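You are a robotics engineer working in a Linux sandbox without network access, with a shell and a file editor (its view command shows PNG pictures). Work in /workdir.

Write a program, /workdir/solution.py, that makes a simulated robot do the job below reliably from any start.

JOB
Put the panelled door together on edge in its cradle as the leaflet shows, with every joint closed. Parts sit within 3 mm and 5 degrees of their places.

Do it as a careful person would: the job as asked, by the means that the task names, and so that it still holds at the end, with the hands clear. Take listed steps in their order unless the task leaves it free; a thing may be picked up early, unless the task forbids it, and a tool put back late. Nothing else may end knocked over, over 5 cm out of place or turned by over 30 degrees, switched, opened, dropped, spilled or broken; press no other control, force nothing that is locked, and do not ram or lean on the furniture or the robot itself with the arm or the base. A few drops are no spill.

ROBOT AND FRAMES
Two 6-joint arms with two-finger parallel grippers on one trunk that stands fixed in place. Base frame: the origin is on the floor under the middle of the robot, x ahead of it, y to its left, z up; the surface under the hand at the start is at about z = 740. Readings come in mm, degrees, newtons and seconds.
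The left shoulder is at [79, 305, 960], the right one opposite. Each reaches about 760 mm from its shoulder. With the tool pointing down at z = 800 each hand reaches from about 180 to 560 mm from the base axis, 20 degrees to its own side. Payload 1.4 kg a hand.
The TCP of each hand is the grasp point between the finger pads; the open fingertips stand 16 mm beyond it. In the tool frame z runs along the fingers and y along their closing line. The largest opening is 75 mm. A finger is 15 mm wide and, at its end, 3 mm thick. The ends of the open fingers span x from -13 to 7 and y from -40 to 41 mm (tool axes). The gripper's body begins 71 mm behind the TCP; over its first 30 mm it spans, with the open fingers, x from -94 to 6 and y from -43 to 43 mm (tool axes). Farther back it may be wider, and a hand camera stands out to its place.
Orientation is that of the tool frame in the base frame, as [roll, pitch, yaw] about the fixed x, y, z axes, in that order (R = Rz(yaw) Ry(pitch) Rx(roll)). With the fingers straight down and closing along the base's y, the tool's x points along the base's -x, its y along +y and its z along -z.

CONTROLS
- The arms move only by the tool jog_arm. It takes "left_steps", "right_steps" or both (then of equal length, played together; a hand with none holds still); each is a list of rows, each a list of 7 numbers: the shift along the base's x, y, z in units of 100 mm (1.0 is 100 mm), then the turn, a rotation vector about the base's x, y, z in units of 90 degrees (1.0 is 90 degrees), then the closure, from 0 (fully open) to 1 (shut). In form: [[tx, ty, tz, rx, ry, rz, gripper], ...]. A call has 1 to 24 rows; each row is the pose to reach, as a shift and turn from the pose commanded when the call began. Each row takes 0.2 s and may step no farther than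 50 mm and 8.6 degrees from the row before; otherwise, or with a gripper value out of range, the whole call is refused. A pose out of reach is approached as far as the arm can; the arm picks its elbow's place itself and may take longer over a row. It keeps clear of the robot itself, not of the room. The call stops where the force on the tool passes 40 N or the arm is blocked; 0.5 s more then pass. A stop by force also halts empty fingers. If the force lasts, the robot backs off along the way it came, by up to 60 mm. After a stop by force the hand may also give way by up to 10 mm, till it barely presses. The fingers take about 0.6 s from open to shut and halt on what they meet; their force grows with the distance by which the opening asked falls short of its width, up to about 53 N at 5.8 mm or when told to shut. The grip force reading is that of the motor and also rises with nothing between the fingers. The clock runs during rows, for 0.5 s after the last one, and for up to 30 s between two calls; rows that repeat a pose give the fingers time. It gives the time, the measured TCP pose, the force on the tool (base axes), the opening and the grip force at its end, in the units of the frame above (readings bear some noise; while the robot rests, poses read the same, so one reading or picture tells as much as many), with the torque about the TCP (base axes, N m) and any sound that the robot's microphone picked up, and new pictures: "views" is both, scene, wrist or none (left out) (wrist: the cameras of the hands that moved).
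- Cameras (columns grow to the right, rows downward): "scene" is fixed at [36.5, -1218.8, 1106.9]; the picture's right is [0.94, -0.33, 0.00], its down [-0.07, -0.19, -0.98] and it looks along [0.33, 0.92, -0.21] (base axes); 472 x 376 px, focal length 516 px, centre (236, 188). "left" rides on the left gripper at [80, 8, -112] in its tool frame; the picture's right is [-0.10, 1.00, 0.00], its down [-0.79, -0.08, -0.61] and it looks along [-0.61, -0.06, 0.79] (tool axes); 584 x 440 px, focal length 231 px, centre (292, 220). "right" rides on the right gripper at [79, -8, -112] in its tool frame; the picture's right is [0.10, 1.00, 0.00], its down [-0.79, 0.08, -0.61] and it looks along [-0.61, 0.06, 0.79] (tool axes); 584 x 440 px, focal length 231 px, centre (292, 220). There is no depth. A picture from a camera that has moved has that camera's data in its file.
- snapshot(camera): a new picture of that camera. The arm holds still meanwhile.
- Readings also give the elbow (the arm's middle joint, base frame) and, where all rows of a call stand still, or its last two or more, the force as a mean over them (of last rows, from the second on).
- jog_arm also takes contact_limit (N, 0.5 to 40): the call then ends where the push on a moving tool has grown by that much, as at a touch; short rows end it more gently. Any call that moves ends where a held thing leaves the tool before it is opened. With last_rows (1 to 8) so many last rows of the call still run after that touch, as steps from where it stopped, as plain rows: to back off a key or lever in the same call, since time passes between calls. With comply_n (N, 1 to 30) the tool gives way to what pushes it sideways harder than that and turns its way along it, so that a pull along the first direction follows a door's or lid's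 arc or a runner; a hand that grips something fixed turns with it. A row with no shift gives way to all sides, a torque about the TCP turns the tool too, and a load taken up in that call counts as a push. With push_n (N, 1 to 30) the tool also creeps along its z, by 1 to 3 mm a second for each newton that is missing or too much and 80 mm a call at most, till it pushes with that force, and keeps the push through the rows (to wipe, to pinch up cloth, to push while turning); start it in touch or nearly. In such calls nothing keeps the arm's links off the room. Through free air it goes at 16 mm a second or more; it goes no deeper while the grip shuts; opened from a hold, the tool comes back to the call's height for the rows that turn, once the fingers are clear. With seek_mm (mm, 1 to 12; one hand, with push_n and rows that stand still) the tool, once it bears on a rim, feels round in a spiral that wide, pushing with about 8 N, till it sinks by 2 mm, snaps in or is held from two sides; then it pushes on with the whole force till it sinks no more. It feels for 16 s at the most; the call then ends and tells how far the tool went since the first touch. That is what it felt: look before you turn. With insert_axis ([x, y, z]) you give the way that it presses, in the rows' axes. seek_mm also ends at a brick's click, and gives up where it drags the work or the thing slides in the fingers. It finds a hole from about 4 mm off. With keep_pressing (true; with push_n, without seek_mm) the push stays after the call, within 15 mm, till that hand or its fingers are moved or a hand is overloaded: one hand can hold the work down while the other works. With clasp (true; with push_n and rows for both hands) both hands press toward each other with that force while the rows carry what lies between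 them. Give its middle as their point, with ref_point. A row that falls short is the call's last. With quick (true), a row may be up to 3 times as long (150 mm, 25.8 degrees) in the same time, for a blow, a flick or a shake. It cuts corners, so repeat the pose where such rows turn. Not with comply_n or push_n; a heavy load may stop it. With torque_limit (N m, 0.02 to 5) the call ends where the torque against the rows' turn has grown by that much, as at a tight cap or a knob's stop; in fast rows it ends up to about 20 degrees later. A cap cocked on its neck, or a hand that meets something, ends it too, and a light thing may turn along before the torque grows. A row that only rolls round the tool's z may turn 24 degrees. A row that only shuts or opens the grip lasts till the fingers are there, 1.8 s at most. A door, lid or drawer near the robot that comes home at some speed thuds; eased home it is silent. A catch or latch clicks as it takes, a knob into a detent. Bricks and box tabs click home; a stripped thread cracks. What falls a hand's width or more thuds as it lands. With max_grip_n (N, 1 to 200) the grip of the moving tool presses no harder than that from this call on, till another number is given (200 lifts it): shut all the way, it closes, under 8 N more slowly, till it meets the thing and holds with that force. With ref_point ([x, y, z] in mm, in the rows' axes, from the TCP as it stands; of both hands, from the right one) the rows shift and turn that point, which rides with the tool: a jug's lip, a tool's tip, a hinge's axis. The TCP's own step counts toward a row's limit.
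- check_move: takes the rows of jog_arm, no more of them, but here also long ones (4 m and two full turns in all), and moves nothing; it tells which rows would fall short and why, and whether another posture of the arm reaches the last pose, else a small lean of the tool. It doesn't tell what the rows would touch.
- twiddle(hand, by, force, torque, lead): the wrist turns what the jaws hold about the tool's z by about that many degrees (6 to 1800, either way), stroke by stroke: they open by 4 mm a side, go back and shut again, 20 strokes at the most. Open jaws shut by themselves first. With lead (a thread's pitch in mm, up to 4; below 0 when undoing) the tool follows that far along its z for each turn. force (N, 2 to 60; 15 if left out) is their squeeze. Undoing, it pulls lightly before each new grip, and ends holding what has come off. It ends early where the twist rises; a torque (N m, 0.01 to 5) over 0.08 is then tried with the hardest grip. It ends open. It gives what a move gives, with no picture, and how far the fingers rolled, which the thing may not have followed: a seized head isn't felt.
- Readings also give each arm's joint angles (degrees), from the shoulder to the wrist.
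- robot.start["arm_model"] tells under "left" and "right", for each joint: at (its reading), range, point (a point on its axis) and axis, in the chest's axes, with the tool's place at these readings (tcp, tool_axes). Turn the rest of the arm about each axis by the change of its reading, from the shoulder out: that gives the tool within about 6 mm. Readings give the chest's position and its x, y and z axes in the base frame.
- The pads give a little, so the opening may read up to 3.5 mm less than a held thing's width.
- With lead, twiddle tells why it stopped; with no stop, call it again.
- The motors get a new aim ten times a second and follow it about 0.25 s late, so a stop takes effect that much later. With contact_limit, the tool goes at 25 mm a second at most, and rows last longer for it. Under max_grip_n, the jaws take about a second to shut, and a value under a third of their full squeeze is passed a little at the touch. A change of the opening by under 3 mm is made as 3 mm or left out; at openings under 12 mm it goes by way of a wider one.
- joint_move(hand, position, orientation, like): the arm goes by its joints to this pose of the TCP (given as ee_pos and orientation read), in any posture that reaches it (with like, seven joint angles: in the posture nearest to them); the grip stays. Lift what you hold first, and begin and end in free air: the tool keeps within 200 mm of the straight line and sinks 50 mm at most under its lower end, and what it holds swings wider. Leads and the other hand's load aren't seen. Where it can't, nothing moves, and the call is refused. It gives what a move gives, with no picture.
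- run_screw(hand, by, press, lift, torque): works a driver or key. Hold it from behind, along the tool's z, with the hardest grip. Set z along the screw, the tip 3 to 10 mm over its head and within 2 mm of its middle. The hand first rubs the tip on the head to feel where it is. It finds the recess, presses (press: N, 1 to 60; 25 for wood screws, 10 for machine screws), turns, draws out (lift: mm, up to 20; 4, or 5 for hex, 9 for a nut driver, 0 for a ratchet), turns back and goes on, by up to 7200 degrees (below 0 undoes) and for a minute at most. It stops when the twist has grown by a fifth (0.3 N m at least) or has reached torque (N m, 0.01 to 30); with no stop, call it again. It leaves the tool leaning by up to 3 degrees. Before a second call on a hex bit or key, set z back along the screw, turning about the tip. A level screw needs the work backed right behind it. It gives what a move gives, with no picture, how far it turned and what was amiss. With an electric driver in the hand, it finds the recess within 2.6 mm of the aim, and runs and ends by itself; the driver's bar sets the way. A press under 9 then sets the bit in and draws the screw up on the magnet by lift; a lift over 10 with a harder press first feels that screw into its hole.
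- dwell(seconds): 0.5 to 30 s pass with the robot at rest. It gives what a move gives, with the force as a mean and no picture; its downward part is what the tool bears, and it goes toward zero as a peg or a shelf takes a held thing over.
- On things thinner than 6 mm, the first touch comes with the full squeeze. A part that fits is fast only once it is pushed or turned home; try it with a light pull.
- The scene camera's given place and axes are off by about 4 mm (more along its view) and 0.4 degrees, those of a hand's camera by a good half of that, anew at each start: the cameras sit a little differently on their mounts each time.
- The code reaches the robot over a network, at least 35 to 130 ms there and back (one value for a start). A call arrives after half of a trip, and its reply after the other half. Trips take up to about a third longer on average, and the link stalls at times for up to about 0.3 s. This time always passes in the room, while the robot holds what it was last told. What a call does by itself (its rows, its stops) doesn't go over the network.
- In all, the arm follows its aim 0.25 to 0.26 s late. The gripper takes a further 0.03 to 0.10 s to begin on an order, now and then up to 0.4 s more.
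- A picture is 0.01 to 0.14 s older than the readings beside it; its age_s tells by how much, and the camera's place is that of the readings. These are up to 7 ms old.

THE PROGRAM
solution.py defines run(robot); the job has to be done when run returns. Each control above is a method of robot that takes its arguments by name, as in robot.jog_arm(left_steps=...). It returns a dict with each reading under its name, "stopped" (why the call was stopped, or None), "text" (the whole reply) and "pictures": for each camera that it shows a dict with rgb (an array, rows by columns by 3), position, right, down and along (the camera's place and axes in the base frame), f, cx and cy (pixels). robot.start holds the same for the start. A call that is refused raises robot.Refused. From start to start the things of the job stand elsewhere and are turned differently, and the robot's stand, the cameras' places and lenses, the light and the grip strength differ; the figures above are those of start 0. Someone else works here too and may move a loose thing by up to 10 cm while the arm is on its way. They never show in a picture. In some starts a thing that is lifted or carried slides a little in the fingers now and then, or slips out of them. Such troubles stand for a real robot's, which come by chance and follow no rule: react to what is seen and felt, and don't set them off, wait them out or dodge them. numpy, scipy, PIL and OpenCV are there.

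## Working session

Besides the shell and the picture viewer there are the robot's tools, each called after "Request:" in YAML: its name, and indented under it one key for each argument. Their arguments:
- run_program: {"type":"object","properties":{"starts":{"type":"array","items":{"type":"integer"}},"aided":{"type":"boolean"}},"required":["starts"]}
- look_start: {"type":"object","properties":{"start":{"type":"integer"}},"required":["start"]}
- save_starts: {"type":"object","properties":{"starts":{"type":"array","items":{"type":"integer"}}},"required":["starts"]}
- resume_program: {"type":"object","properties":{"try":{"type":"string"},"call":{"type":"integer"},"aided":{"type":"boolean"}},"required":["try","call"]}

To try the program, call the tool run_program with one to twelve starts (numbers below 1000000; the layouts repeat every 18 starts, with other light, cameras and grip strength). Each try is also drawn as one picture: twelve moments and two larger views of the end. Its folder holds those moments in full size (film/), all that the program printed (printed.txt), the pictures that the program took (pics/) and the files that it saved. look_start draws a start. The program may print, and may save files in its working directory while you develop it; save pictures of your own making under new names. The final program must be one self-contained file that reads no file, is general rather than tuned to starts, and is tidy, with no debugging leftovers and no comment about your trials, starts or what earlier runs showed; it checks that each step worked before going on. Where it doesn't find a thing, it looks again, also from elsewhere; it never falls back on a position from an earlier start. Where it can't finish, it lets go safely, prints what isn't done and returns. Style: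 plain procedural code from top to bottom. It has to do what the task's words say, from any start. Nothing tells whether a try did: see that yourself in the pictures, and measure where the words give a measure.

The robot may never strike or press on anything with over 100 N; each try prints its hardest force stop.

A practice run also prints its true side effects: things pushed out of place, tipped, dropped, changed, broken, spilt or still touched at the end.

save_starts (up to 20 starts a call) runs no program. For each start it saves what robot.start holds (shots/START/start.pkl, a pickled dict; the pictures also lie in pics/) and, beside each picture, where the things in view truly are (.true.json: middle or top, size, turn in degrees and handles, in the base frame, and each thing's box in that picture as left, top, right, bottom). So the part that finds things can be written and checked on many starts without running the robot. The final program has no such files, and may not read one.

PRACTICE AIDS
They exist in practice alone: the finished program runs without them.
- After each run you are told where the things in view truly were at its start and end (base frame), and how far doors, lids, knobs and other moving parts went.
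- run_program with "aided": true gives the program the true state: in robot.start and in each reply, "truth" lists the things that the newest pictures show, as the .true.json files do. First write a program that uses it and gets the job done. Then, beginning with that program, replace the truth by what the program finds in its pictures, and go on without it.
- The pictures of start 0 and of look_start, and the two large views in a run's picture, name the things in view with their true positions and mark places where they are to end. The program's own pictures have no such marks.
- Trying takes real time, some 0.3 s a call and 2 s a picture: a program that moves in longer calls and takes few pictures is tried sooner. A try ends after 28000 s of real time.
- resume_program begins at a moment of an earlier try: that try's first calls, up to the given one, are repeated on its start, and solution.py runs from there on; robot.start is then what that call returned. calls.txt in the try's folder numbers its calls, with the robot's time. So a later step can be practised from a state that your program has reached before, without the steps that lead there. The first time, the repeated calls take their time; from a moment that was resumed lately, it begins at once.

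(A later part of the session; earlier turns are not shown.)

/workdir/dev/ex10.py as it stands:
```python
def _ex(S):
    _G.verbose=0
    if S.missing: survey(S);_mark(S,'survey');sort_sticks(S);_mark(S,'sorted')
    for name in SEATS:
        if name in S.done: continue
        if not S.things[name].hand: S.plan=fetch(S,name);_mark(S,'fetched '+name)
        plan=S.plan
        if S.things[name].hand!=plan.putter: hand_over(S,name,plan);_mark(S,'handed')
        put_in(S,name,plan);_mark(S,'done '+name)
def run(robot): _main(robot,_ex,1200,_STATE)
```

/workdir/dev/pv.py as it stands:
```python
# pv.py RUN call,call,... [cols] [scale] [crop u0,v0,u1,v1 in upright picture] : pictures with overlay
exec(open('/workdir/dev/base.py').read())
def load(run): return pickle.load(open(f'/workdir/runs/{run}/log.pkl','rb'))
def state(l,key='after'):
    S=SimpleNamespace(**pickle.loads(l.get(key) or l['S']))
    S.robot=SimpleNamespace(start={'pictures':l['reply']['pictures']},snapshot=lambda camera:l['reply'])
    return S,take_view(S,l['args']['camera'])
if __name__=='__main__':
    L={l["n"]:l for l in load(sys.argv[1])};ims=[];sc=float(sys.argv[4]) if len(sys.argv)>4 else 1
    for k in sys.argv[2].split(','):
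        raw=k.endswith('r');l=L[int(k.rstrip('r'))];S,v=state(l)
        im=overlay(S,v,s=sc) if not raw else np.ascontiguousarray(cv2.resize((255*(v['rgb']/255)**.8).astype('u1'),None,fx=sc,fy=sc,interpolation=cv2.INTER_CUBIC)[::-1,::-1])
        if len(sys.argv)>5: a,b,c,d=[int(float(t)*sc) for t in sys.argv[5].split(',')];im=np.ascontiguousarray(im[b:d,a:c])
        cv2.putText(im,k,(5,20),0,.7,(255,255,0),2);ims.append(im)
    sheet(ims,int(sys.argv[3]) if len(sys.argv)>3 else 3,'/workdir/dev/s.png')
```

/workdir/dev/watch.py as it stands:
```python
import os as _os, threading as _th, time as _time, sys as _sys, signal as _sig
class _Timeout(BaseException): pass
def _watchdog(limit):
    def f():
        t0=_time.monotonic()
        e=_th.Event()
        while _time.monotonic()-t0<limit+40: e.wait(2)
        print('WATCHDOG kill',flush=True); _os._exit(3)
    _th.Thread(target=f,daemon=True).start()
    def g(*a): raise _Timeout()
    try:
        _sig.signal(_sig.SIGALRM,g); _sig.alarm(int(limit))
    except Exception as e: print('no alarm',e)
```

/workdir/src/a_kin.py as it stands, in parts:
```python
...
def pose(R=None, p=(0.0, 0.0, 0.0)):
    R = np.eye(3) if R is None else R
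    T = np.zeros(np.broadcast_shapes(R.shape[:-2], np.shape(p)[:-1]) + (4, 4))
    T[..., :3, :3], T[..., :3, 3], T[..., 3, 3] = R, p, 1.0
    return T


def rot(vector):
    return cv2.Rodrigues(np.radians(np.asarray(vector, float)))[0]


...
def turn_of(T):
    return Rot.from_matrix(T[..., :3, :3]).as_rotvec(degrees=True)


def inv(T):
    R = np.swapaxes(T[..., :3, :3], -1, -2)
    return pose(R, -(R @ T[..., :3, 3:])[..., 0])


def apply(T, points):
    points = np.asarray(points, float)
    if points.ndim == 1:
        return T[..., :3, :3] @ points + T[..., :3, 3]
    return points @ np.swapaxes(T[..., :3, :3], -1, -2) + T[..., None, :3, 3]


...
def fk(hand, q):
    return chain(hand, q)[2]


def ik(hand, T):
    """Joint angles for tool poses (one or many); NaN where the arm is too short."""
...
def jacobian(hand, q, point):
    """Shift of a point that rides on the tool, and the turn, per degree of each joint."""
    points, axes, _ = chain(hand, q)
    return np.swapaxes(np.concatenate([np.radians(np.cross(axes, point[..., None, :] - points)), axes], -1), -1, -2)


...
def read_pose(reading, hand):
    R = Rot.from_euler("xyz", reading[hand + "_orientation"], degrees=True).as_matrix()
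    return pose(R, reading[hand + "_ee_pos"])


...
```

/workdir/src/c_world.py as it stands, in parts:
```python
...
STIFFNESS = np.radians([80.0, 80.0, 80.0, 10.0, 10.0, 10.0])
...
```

View /workdir/dev/s.png

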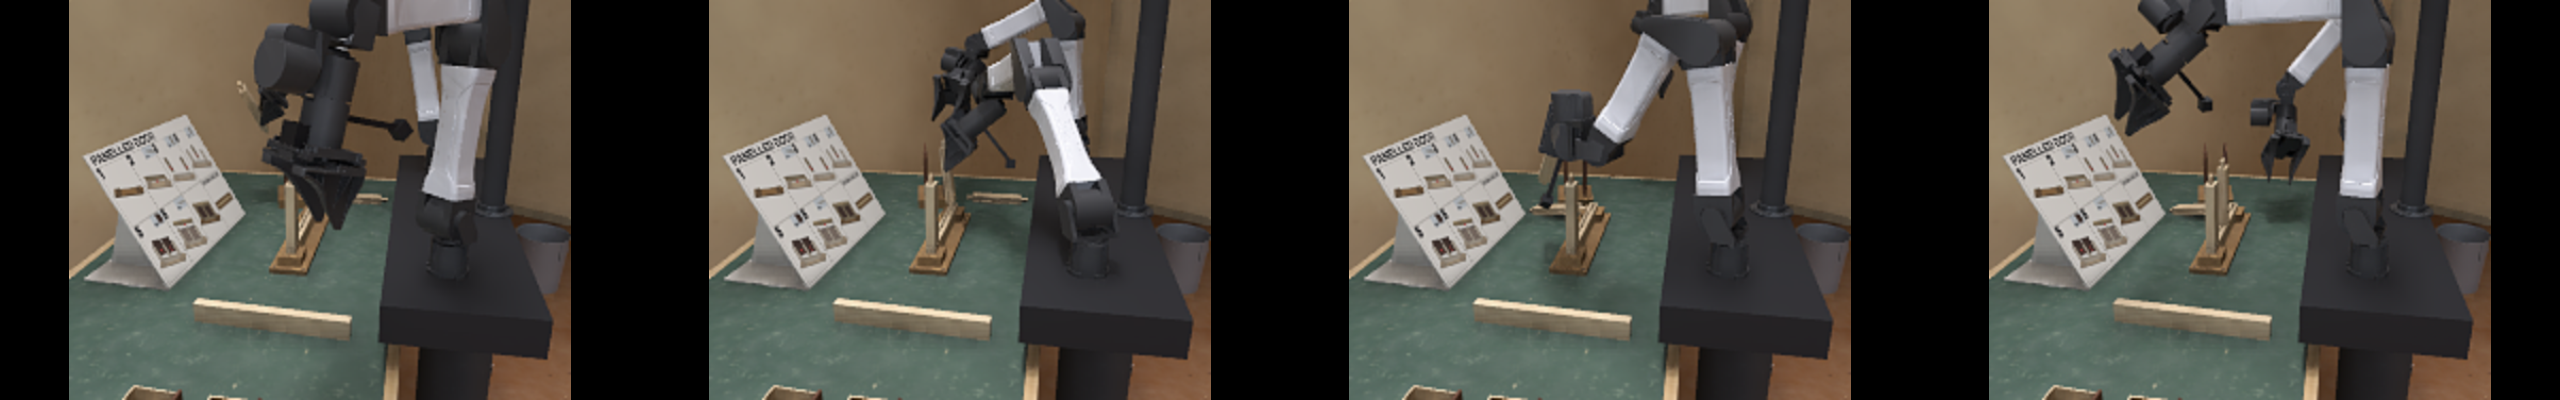

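```bash
cd /workdir; cat dev/kp.py | head -20; cat > /tmp/t.py <<'EOF'
exec(open('/workdir/dev/pv.py').read().split("if __name__")[0])
L={l['n']:l for l in load('027_start31')};A=[];B=[];D=[];N=[]
for n,l in L.items():
    if l['name']!='jog_arm' or n+1 not in L: continue
    h='left' if 'left_steps' in l['args'] else 'right';r=l['reply']
    S=SimpleNamespace(**pickle.loads(L[n+1]['S']));a=S.arms[h]
    if np.abs(ik(h,read_pose(r,h))-a.q).max()>.3: continue
    J=jacobian(h,a.q,fk(h,a.q)[:3,3]);F=np.array(r[h+'_force']);M=np.array(r[h+'_torque'])
    A.append(np.degrees(F@J[:3])/1000/STIFFNESS);B.append(M@J[3:]/STIFFNESS);D.append(a.aim-a.q);N.append(n)
A,B,D=map(np.array,(A,B,D))
for j in range(6):
    X=np.c_[A[:,j],B[:,j],np.ones(len(A))];p=np.linalg.lstsq(X,D[:,j],rcond=None)[0];print(j,p,np.std(D[:,j]-X@p),np.std(D[:,j]))
for k in range(0,len(N),22): print(N[k],D[k].round(1),(-A[k]).round(1),(-B[k]).round(1))
EOF
python3 /tmp/t.py
```

```text
import pickle,sys
exec(open('src/a_kin.py').read())
np.set_printoptions(precision=2,suppress=True,linewidth=200)
for run in('005_start13','005_start31'):
  L=pickle.load(open(f'runs/{run}/log.pkl','rb'))
  for h in HANDS:
    E=[];Tq=[]
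    for t,r in L:
        if t!=h or 'qc' not in r: continue
        T=read_pose(r,h);q=ik(h,T)
        J=jacobian(h,q,T[:3,3]);F=np.array(r.get(h+'_mean force',r[h+'_force']));M=np.array(r[h+'_torque'])
        tau=np.degrees(J[:3].T@F)/1000+J[3:].T@M
        E.append(r['qc']-q);Tq.append(tau)
    E=np.array(E);Tq=np.array(Tq)
    k=(E*Tq).sum(0)/(E*E).sum(0)
    print(run,h,'kp Nm/rad',np.degrees(k),'res',(Tq-k*E).std(0),'|tau|',np.median(abs(Tq),0),'|e|',np.median(abs(E),0))
    if h=='left' and run[-2:]=='13':
        for e,t in zip(E[:12],Tq): print(e,t)
0 [-0.39  0.64 -0.08] 0.2706192689851061 0.3124527850727851
1 [-0.94 -6.42  0.01] 1.0629802916797582 1.650801936346118
2 [-0.89 -3.45 -0.1 ] 0.5534128586158584 1.1540423526493946
3 [-0.05 -1.64  0.11] 1.512784030740697 2.050726565247766
4 [-0.37 -1.19  0.05] 0.8547040944665009 1.1763181739377413
5 [-0.12 -0.96  0.01] 0.4451950932625734 0.6174267946896181
87 [ 0.1  0.9 -1.2  0.5 -0.1 -0.7] [  0.4  -1.   -1.9 -10.6  -0.2  -1.1] [ 0.1  0.1  0.1  0.5 -0.2 -0.5]
116 [ 0.3  1.2  0.1 -0.7 -0.7 -0.4] [ 0.1  0.4  0.4  0.2  0.1 -0. ] [ 0.  -0.  -0.  -0.4 -0.5 -0.3]
149 [-0.3 -1.7 -1.3  0.3 -0.4  0.4] [-0.2 -0.7 -0.3 -0.9  2.  -0.2] [ 0.  -0.1 -0.1 -0.4 -0.4  0.3]
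183 [-0.2 -1.7  0.3 -1.  -0.2 -0.4] [-0.7 -0.3  0.7  2.5  4.5 -1.2] [ 0.  -0.  -0.  -0.3 -0.3  0.3]
216 [-0.4  0.8  0.4 -0.7 -0.4 -0.3] [-0.1  0.3  0.1 -1.1 -0.2 -0.1] [ 0.  -0.  -0.  -0.3 -0.4 -0.3]
243 [ 0.1  1.   0.4 -0.1 -1.1 -1.1] [0.1 0.5 0.5 0.5 1.3 0.1] [ 0.  -0.1 -0.1 -0.5 -0.4 -0.4]
275 [-0.4  3.7  1.9  4.2 -0.6 -0.4] [-0.2  1.1  0.5 -3.8  0.6 -0.2] [ 0.   0.2  0.2  1.9 -0.1 -0.3]
305 [-0.1 -1.3 -1.1 -1.2  0.2 -0.3] [ 0.  -0.9 -0.7 -3.2 -0.3  0.2] [ 0.  -0.  -0.  -0.3 -0.1  0.3]
338 [-0.2 -1.8  0.9 -1.8  0.7  0.3] [ 0.2  0.6  1.6 11.  -0.4  1.3] [-0.  -0.  -0.  -0.4  0.4 -0. ]
379 [-0.4  1.3  0.5 -0.6  0.4 -0.4] [-0.2  0.8  0.5  0.4 -0.6 -0.1] [ 0.  -0.  -0.  -0.3  0.1  0.1]
415 [-0.3 -1.4  0.6 -1.2 -0.9  0.4] [ 0.5  0.2  1.1  7.  -0.8  1.2] [-0.  -0.  -0.  -0.2 -0.4  0. ]
463 [ 0.1  0.3 -1.6  0.6  2.   0.2] [-0.7 -1.1 -2.  -8.9  0.9 -1.5] [-0.   0.1  0.1  1.   1.2  0.1]
495 [-0.  -0.9  0.5 -0.3 -0.  -0.6] [ 0.1 -0.1  0.6  4.4 -0.1  0.8] [ 0.  -0.  -0.  -0.   0.2 -0.3]
535 [ 0.2 -1.2 -0.9 -0.1  0.5  0.6] [-0.1 -1.  -1.  -2.6  0.1 -0.1] [-0.1  0.   0.   0.3  0.4  0.3]
572 [-0.3 -0.7  0.6  0.5  0.7  0.7] [-0.1  0.2  1.1  6.2  0.7 -0.2] [-0.1  0.1  0.1  0.4  0.3  0.4]
```

```bash
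cd /workdir; cat > /tmp/t.py <<'EOF'
exec(open('/workdir/dev/pv.py').read().split("if __name__")[0])
L={l['n']:l for l in load('028_start31')}
for n in (305,309,313,328):
    l=L[n];print([x for x in l['reply']['text'].split('\n') if 'reach' in x],len(l['args']['left_steps']),[k for k in l['reply'] if not k.startswith(('left_','right_'))])
    S=SimpleNamespace(**pickle.loads(l['S']));A=fk('left',S.arms['left'].aim);r=np.array(l['args']['left_steps'])
    T=np.array([pose(rot(90*x[3:6])@A[:3,:3],A[:3,3]+100*x[:3]) for x in r]);now=read_pose(l['reply'],'left')
    if n==305:
        for k,t in enumerate(T): print(k+1,t[:3,3].round(),apply(t,(80,8,-112)).round(),turn_of(t@inv(now)).round())
        print(now[:3,3],apply(now,(80,8,-112)))
EOF
python3 /tmp/t.py
```

```text
["left hand out of reach, approached as far as the arm can: row 4 (row 4: the arm would meet the robot's body; short by 9.0 mm and 2.0 degrees)"] 14 ['stopped', 'text', 't', 'left hand out of reach, approached as far as the arm can', "left joints allow a turn about the tool's z of", 'chest position', 'chest axes', 'pictures']
1 [348.   8. 841.] [211.  17. 856.] [8. 6. 1.]
2 [339.  30. 833.] [203.  39. 855.] [15.  9.  0.]
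3 [325.  33. 825.] [191.  44. 856.] [16. 12. -2.]
4 [320.  12. 824.] [187.  28. 856.] [11. 13. -3.]
5 [329. -11. 833.] [195.   6. 858.] [ 5. 11. -3.]
6 [343. -13. 842.] [207.  -0. 859.] [ 3.  7. -1.]
7 [348.   8. 841.] [211.  17. 856.] [8. 6. 1.]
8 [339.  30. 833.] [203.  39. 855.] [15.  9.  0.]
9 [325.  33. 825.] [191.  44. 856.] [16. 12. -2.]
10 [320.  12. 824.] [187.  28. 856.] [11. 13. -3.]
11 [329. -11. 833.] [195.   6. 858.] [ 5. 11. -3.]
12 [343. -13. 842.] [207.  -0. 859.] [ 3.  7. -1.]
13 [334.  10. 832.] [199.  22. 856.] [10. 10. -1.]
14 [334.  10. 832.] [199.  22. 856.] [10. 10. -1.]
[363.1 -25.4 892.3] [225.72 -13.95 890.44]
["left hand out of reach, approached as far as the arm can: row 1 (row 1: the arm would meet the robot's body; short by 26.0 mm and 6.0 degrees)"] 16 ['stopped', 'text', 't', 'left hand out of reach, approached as far as the arm can', "left joints allow a turn about the tool's z of", 'chest position', 'chest axes', 'pictures']
["left hand out of reach, approached as far as the arm can: row 1 (row 1: the arm would meet the robot's body; short by 32.0 mm and 6.0 degrees)"] 17 ['stopped', 'text', 't', 'left hand out of reach, approached as far as the arm can', "left joints allow a turn about the tool's z of", 'chest position', 'chest axes', 'pictures']
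["left hand out of reach, approached as far as the arm can: row 1 (row 1: the arm would meet the robot's body; short by 6.0 mm and 1.0 degrees)"] 14 ['stopped', 'text', 't', 'left hand out of reach, approached as far as the arm can', "left joints allow a turn about the tool's z of", 'chest position', 'chest axes', 'pictures']
```

```bash
cd /workdir; ls; wc -l src/*.py dev/ex10.py dev/watch.py dev/hook.py; cat src/a_kin.py src/d_move.py
```

```text
__pycache__
dev
old
pics
runs
shots
solution.py
src
start0
  152 src/a_kin.py
  185 src/b_see.py
  216 src/c_world.py
  237 src/d_move.py
  332 src/e_find.py
  178 src/f_grasp.py
  250 src/g_work.py
   10 dev/ex10.py
   13 dev/watch.py
   74 dev/hook.py
 1647 total
"""Puts the panelled door together in its cradle.

The hand cameras are fitted to box models of the parts. A Kalman filter turns these fits into the poses of the parts
and the errors of both arms. Grasps and paths are planned on that estimate, and the joints are mated by touch.
Lengths are in mm, angles in degrees, forces in N. A part's x is its thickness, its y runs along the door, its z up.
"""
from functools import cache
from itertools import islice
from types import SimpleNamespace

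import cv2
import numpy as np
from scipy.sparse.csgraph import dijkstra
from scipy.spatial.transform import Rotation as Rot

HANDS = ("left", "right")
OTHER = {"left": "right", "right": "left"}
SIDE = {"left": 1.0, "right": -1.0}
Q_LOW = np.array([-148.0, -88.0, 18.0, -88.0, 2.0, -118.0])
Q_HIGH = np.array([173.0, 118.0, 175.0, 88.0, 178.0, 118.0])
EX, EY, EZ = np.eye(3)


# ---------------------------------------------------------------- poses and arm kinematics

def pose(R=None, p=(0.0, 0.0, 0.0)):
    R = np.eye(3) if R is None else R
    T = np.zeros(np.broadcast_shapes(R.shape[:-2], np.shape(p)[:-1]) + (4, 4))
    T[..., :3, :3], T[..., :3, 3], T[..., 3, 3] = R, p, 1.0
    return T


def rot(vector):
    return cv2.Rodrigues(np.radians(np.asarray(vector, float)))[0]


def twist(e):
    return pose(rot(e[3:]), e[:3])


def turn_of(T):
    return Rot.from_matrix(T[..., :3, :3]).as_rotvec(degrees=True)


def inv(T):
    R = np.swapaxes(T[..., :3, :3], -1, -2)
    return pose(R, -(R @ T[..., :3, 3:])[..., 0])


def apply(T, points):
    points = np.asarray(points, float)
    if points.ndim == 1:
        return T[..., :3, :3] @ points + T[..., :3, 3]
    return points @ np.swapaxes(T[..., :3, :3], -1, -2) + T[..., None, :3, 3]


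def shifted(T, d):
    return pose(T[..., :3, :3], T[..., :3, 3] + d)


def turned(T, vector, point):
    """The pose T turned about a point of the base frame."""
    R = rot(vector)
    return pose(R, point - R @ point) @ T


def between(A, B, s):
    return pose(rot(s * turn_of(B @ inv(A))) @ A[:3, :3], (1 - s) * A[:3, 3] + s * B[:3, 3])


def adjoint(T):
    """Maps a small motion in the frame T to the same motion about the base frame's origin."""
    R = T[:3, :3]
    return np.block([[R, np.radians(np.cross(T[:3, 3], R.T)).T], [np.zeros((3, 3)), R]])


def chain(hand, q):
    """Points and axes of the six joints, and the tool's pose, for one posture or many."""
    s = SIDE[hand]
    q1, q2, q3, q4, q5, q6 = np.moveaxis(np.radians(q)[..., None], -2, 0)
    phi, psi, theta, swing, roll = -s * q1, q2 + q3 - np.pi / 2, q2 + q3 + q4 - np.pi / 2, s * (q5 - np.pi / 2), -s * q6
    out, n = np.cos(phi) * EX + np.sin(phi) * EY, np.cos(phi) * EY - np.sin(phi) * EX
    base = (60.0, 300.0 * s, 960.0) + 0 * out
    shoulder = base + 20 * out
    elbow = shoulder + 264 * (np.sin(q2) * out + np.cos(q2) * EZ)
    fore = elbow + (245 * np.cos(psi) + 60 * np.sin(psi)) * out + (60 * np.cos(psi) - 245 * np.sin(psi)) * EZ
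    u, v = np.cos(theta) * out - np.sin(theta) * EZ, np.sin(theta) * out + np.cos(theta) * EZ
    wrist = fore + 74 * u
    z, y0 = np.cos(swing) * u + np.sin(swing) * n, np.cos(swing) * n - np.sin(swing) * u
    x, y = np.sin(roll) * y0 - np.cos(roll) * v, np.cos(roll) * y0 + np.sin(roll) * v
    return (np.stack([base, shoulder, elbow, fore, wrist, wrist], -2),
            np.stack([0 * n - s * EZ, n, n, n, s * v, -s * z], -2),
            pose(np.stack([x, y, z], -1), wrist + 166.3 * z + 44 * x))


def fk(hand, q):
    return chain(hand, q)[2]


def ik(hand, T):
    """Joint angles for tool poses (one or many); NaN where the arm is too short."""
    s = SIDE[hand]
    x, z = T[..., :3, 0], T[..., :3, 2]
    w = T[..., :3, 3] - 166.3 * z - 44 * x - (60.0, 300.0 * s, 960.0)
    phi = np.arctan2(w[..., 1], w[..., 0])
    c, sn = np.cos(phi), np.sin(phi)
    zr, zn = c * z[..., 0] + sn * z[..., 1], c * z[..., 1] - sn * z[..., 0]
    xr, xn = c * x[..., 0] + sn * x[..., 1], c * x[..., 1] - sn * x[..., 0]
    theta = (np.arctan2(-z[..., 2], zr) + np.pi / 2) % (2 * np.pi) - np.pi / 2
    r = np.hypot(w[..., 0], w[..., 1]) - 20 - 74 * np.cos(theta)
    h = w[..., 2] + 74 * np.sin(theta)
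    d, fore = np.hypot(r, h), np.hypot(245, 60)
    with np.errstate(invalid="ignore"):
        swing = np.arcsin(np.clip(zn, -1, 1))
        q2 = np.arctan2(r, h) - np.arccos((d * d + 264 ** 2 - fore ** 2) / (2 * 264 * d))
    psi = np.arctan2(264 * np.cos(q2) - h, r - 264 * np.sin(q2)) + np.arctan2(60, 245)
    xu = xr * np.cos(theta) - x[..., 2] * np.sin(theta)
    xv = xr * np.sin(theta) + x[..., 2] * np.cos(theta)
    roll = np.arctan2(np.cos(swing) * xn - np.sin(swing) * xu, -xv)
    return np.degrees(np.stack([-s * phi, q2, psi - q2 + np.pi / 2, theta - psi, np.pi / 2 + s * swing, -s * roll], -1))


def leeway(q):
    """Degrees left to the nearest joint limit; negative for postures that the arm can't take."""
    return np.nan_to_num(np.minimum(q - Q_LOW, Q_HIGH - q), nan=-99.0).min(-1)


def jacobian(hand, q, point):
    """Shift of a point that rides on the tool, and the turn, per degree of each joint."""
    points, axes, _ = chain(hand, q)
    return np.swapaxes(np.concatenate([np.radians(np.cross(axes, point[..., None, :] - points)), axes], -1), -1, -2)


def gravity(hand, q):
    """Torque (N m) that the arm's weight puts on each joint."""
    points, axes, T = chain(hand, q)
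    middles = [(points[..., k, :] + points[..., min(k + 1, 5), :]) / 2 for k in range(1, 5)] + [apply(T, (-35, 0, -90))]
    torque = 0.0
    for k, (mass, middle) in enumerate(zip((1.47, 0.98, 0.47, 0.4, 0.8), middles)):
        lever = middle[..., None, :] - points
        torque += 0.00981 * mass * (lever[..., 0] * axes[..., 1] - lever[..., 1] * axes[..., 0]) * (np.arange(6) < k + 2)
    return torque


def read_pose(reading, hand):
    R = Rot.from_euler("xyz", reading[hand + "_orientation"], degrees=True).as_matrix()
    return pose(R, reading[hand + "_ee_pos"])


def tool(p, yaw=0.0, tilt=0.0, roll=0.0):
    """Tool pose: fingers down, tilted forward, headed by yaw and rolled about the fingers."""
    return pose(rot(yaw * EZ) @ rot((180 - tilt) * EY) @ rot(roll * EZ), p)


# ---------------------------------------------------------------- keeping clear of things, and moving

FIXTURES = blocks([(100, 1100, -1100, 1100, 600, TABLE), STAND, (-45, 45, -45, 45, 865, 1700)]
                  + [(15, 105, s * 255, s * 345, 865, 1000) for s in BOTH])
JOINT_WEIGHT = np.array([1.0, 1.0, 0.8, 0.6, 0.5, 0.3])
UNREACHED = "can't reach there"


class Trouble(Exception):
    """A step that didn't work out."""


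class NoWay(Trouble):
    """A place that a hand can't get to."""


@cache
def hand_balls(width):
    """Balls (x, y, z, radius) that make up a gripper with this opening."""
    balls = [(x, y, -76, 15) for x in (-80, -55, -30, -6) for y in (-30, 0, 30)]
    balls += [(-44, 0, -105, 42), (-44, 0, -135, 36), (-44, 0, -166, 48), (88, 0, -123, 24), (50, 0, -123, 10)]
    for z in np.linspace(14, -68, 8):
        far = np.interp(z, (-58, 14), (-91, -11))
        for x in np.linspace(far, 5, int((5 - far) / 15) + 2):
            balls += [(x, s * (width / 2 + y), z, 2) for s in BOTH for y in (2, np.interp(z, (-58, 14), (25, 3)))]
    return np.array(balls, float)


def part_balls(name, T):
    model = MODELS[KINDS[name]]
    sizes = np.ceil((model["high"][0] - model["low"][0]) / 14).astype(int) + 1
    grid = np.meshgrid(*map(np.linspace, model["low"][0], model["high"][0], np.where(sizes > 3, sizes, 2)))
    tips = np.vstack([model["low"], model["high"]])
    points = apply(T, np.vstack([np.stack(grid, -1).reshape(-1, 3), tips]))
    return np.c_[points, np.zeros(len(points))]


def as_boxes(bodies):
    frames = np.concatenate([inv(T @ pose(None, (m["low"] + m["high"]) / 2)) for m, T in bodies])
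    return frames.astype(np.float32), np.concatenate([(m["high"] - m["low"]) / 2 for m, _ in bodies]).astype(np.float32)


def obstacles(S, hand=None, skip=None, extra=()):
    """Boxes to keep clear of: the room, the things, and with a wide berth a hand's fellow and further arm bodies."""
    names = [name for name in S.things if name != skip and S.things[name].hand in (None, OTHER.get(hand))]
    arms = [({"low": model["low"] - 28, "high": model["high"] + 28}, T)
            for model, T in list(extra) + (arm_bodies(S, OTHER[hand]) if hand else [])]
    beyond = blocks([(100, 1100, S.left_end, 1200, 600, TABLE + 115)])
    return as_boxes([(FIXTURES, pose()), (beyond, pose())] + [(MODELS[KINDS[name]], where(S, name)) for name in names] + arms)


def box_distances(boxes, points):
    frames, halves = boxes
    local = (points.astype(np.float32) @ frames[:, :3, :3].reshape(-1, 3).T).reshape(points.shape[:-1] + (-1, 3))
    out = np.abs(local + frames[:, :3, 3]) - halves
    x, y, z = np.moveaxis(np.maximum(out, 0), -1, 0)
    return np.sqrt(x * x + y * y + z * z) + np.minimum(np.maximum(np.maximum(out[..., 0], out[..., 1]), out[..., 2]), 0)


def gap(balls, T, boxes):
    return (box_distances(boxes, apply(T, balls[:, :3])).min(-1) - balls[:, 3]).min(-1)


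def clearance(S, hand, Q, balls, boxes):
    """How near the arm, with these balls on its tool, comes to the boxes in each posture."""
    points, axes, T = chain(hand, bent(S, hand, np.atleast_2d(Q)))
    upper, fore = (points[:, k, None] + np.linspace(0, 1, 5)[:, None] * (points[:, k + 1] - points[:, k])[:, None] for k in (1, 2))
    hand_points = apply(T, balls[:, :3])
    motor = points[:, 4:5] + SIDE[hand] * np.array([[42], [72]]) * axes[:, 4:5]
    centres = apply(foot_pose(S, hand)[0], np.concatenate([hand_points, upper[:, 2:4], fore, motor], 1))
    radii = np.r_[balls[:, 3], 40, 40, 55, 45, 45, 45, 52, 42, 49]
    near = box_distances(boxes, centres[:, np.r_[0:len(balls):7, -9:0]]).min((0, 1)) < 170
    near[0] = True
    own = np.linalg.norm(hand_points[:, :, None] - upper[:, None], axis=-1).min(-1) - balls[:, 3] - 40
    return np.minimum((box_distances((boxes[0][near], boxes[1][near]), centres).min(-1) - radii).min(-1), own.min(-1))


def carried_balls(S, hand):
    arm = S.arms[hand]
    if arm.holds is None:
        return hand_balls(round(arm.width))
    return np.vstack([hand_balls(round(arm.width)), part_balls(arm.holds, inv(hand_pose(S, hand)) @ where(S, arm.holds))])


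def steps_between(hand, a, b, shift, turn):
    """Postures on the joints' straight way from a to b, which move the tool by no more than shift and turn each."""
    T = fk(hand, np.linspace(a, b, 13))
    step = max(np.linalg.norm(np.diff(T[:, :3, 3], axis=0), axis=1).max() / shift,
               np.linalg.norm(turn_of(T[1:] @ inv(T[:-1])), axis=1).max() / turn)
    return np.linspace(a, b, int(12 * step) + 2)[1:]


def way_out(S, hand, q):
    """Postures on the roomiest straight way from a narrow place to free air."""
    balls, boxes, T = carried_balls(S, hand), obstacles(S, hand), fk(hand, bent(S, hand, q))
    ways = []
    for direction in np.stack(np.meshgrid((-1, -0.3, 0, 0.3, 1), (-1, -0.3, 0, 0.3, 1), (0.01, 1)), -1).reshape(-1, 3):
        Q = solve(S, hand, shifted(T, np.arange(0, 200, 8)[:, None] * direction / np.linalg.norm(direction)))
        rooms = np.where(leeway(Q) > 0, clearance(S, hand, np.nan_to_num(Q), balls, boxes), -99)
        ways += [(rooms[:n].min() + min(rooms[n - 1], 28) / 5 - n / 50, [q, *Q[1:n]]) for n in range(1, len(Q))]
    return max(ways, key=lambda way: way[0])[1]


def route(S, hand, start, goal, margin):
    """Postures that lead from the start to the goal through free air, if there are any."""
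    balls, boxes = carried_balls(S, hand), obstacles(S, hand)
    ends = np.array([start, goal])
    room = clearance(S, hand, ends, balls, boxes)

    def free(a, b):
        Q = steps_between(hand, a, b, 16, 4)
        away = np.linalg.norm((Q[:, None] - ends) * JOINT_WEIGHT, axis=-1)
        return np.all(clearance(S, hand, Q, balls, boxes) > np.minimum(room - 2 + margin ** 2 / 480 * away, margin).min(1))

    if free(start, goal):
        return [goal]
    rng = np.random.default_rng(margin)
    moves = [(-back, 0, up) for back in (0, 60, 120) for up in (0, 40, 90, 150, 220)][1:]
    lifted = [solve(S, hand, shifted(T, np.array(moves))) for T in fk(hand, bent(S, hand, ends))]
    spread = start + rng.random((240, 1)) * (goal - start) + rng.normal(size=(240, 6)) * 22 * rng.random((240, 1)) ** 0.5
    nodes = np.vstack(lifted + [spread])
    nodes = nodes[leeway(nodes) > 3]
    nodes = np.vstack([ends, nodes[np.concatenate([clearance(S, hand, Q, balls, boxes) for Q in np.array_split(nodes, 8)]) > margin + 4]])
    cost = np.linalg.norm((nodes[:, None] - nodes) * JOINT_WEIGHT, axis=-1) ** 1.1 + 8
    checked = set()
    for _ in range(250):
        length, after = dijkstra(cost, indices=1, return_predecessors=True)
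        if length[0] > 1e5:
            break
        path = [0]
        while path[-1] != 1:
            path.append(after[path[-1]])
        blocked = next(((a, b) for a, b in zip(path, path[1:])
                        if (a, b) not in checked and not (free(nodes[a], nodes[b]) and not checked.add((a, b)))), None)
        if blocked is None:
            return list(nodes[path[1:]])
        cost[blocked] = cost[blocked[::-1]] = 1e6
    return []


def send(S, hand, aims, **options):
    """Plays joint aims as rows of tool poses. Tells why the hand stopped, if it did."""
    arm = S.arms[hand]
    aims = np.clip(aims, Q_LOW + 0.3, Q_HIGH - 0.3)
    Q = np.vstack([steps_between(hand, a, b, 45, 7.8) for a, b in zip([arm.aim, *aims], aims)])
    for some in np.array_split(Q, (len(Q) + 23) // 24):
        A, T = fk(hand, arm.aim), fk(hand, some)
        rows = np.c_[(T[:, :3, 3] - A[:3, 3]) / 100, turn_of(T @ inv(A)) / 90, np.full(len(T), arm.closure)]
        reply = S.robot.jog_arm(**{hand + "_steps": rows.tolist()}, **options)
        arm.aim = some[-1]
        take_readings(S, reply)
        if reply["stopped"] or "out of reach" in reply["text"]:
            for each in [h for h in HANDS if h == hand or f"({h} hand)" in reply["text"]]:
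                S.arms[each].aim = S.arms[each].q
            return reply["stopped"] or UNREACHED
        if "leant on" in reply["text"]:
            arm.aim = arm.q
            return "leant on something"
    return None


def lead(S, hand, Q):
    """Aims that carry the joints through these postures against their friction."""
    arm = S.arms[hand]
    last, aims = arm.q, []
    friction = arm.friction * np.interp(np.abs(Q - arm.q).max(0), (1, 3), (0.75, 1))
    for q in Q:
        moves = np.abs(q - last) > 0.1
        arm.side, last = np.where(moves, np.sign(q - last), arm.side), np.where(moves, q, last)
        aims.append(q + arm.sag + arm.side * friction)
    return np.array(aims)


def move(S, hand, Q):
    """Goes through postures in free air, and learns how far the joints stay behind."""
    arm = S.arms[hand]
    far = np.abs(Q[-1] - arm.q) > 2
    stopped = send(S, hand, lead(S, hand, np.array([*Q, Q[-1], Q[-1]])))
    if stopped:
        raise (NoWay if stopped == UNREACHED else Trouble)(f"the {hand} hand {stopped}")
    behind = np.clip(Q[-1] - arm.q, -1.5, 1.5)
    arm.sag = np.clip(arm.sag + np.where(far, 0.6, 0.35) * behind, -2.5, 2.5)
    arm.friction = np.clip(arm.friction + 0.12 * far * arm.side * behind, 0.7 * FRICTION, 1.4 * FRICTION)


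def travel(S, hand, goal):
    """Takes a free way to a posture."""
    if leeway(goal) <= 0:
        raise NoWay(f"the {hand} hand {UNREACHED}")
    Q, out, back = [S.arms[hand].q], [], []
    way = route(S, hand, Q[0], goal, 24)
    if not way:
        out, back = way_out(S, hand, Q[0]), way_out(S, hand, goal)[::-1]
        way = route(S, hand, out[-1], back[0], 24) or route(S, hand, out[-1], back[0], 12)
    if not way:
        raise NoWay(f"there is no free way for the {hand} hand")
    for q in out[1:] + way + back[1:]:
        Q += [*steps_between(hand, Q[-1], q, 32, 6.5), q]
    move(S, hand, Q[1:])


def postures(S, hand, poses):
    """Readings for these true tool poses, exact near the present one."""
    Q = solve(S, hand, np.array([hand_pose(S, hand), *poses]))
    Q = Q[1:] + S.arms[hand].q - Q[0]
    if not leeway(Q).min() > -1.5:
        raise NoWay(f"the {hand} hand can't reach there")
    return Q


def line(A, B, step):
    """Poses on the straight way from A to B, about step mm apart."""
    length = np.linalg.norm(B[:3, 3] - A[:3, 3]) + 3 * np.linalg.norm(turn_of(B @ inv(A)))
    return [between(A, B, s) for s in np.linspace(0, 1, int(length / step) + 2)[1:]]


def glide(S, hand, T, step=8.0):
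    move(S, hand, postures(S, hand, line(hand_pose(S, hand), T, step)))


def settle(S, hand, T, within=1.2, point=(0, 0, 0)):
    """Glides to a pose, and corrects till a point of the tool's frame is near to its place."""
    for k in range(5):
        now = hand_pose(S, hand)
        if np.linalg.norm(apply(now, point) - apply(T, point)) < within + k / 2 and np.linalg.norm(turn_of(now @ inv(T))) < 1 + k / 4:
            return
        glide(S, hand, T)
    if np.linalg.norm(apply(hand_pose(S, hand), point) - apply(T, point)) > 7:
        raise Trouble(f"something is in the way of the {hand} hand")


def set_fingers(S, hand, opening):
    arm = S.arms[hand]
    arm.closure = float(np.clip(1 - opening / 75, 0, 1))
    return send(S, hand, [arm.aim] * 3)
```

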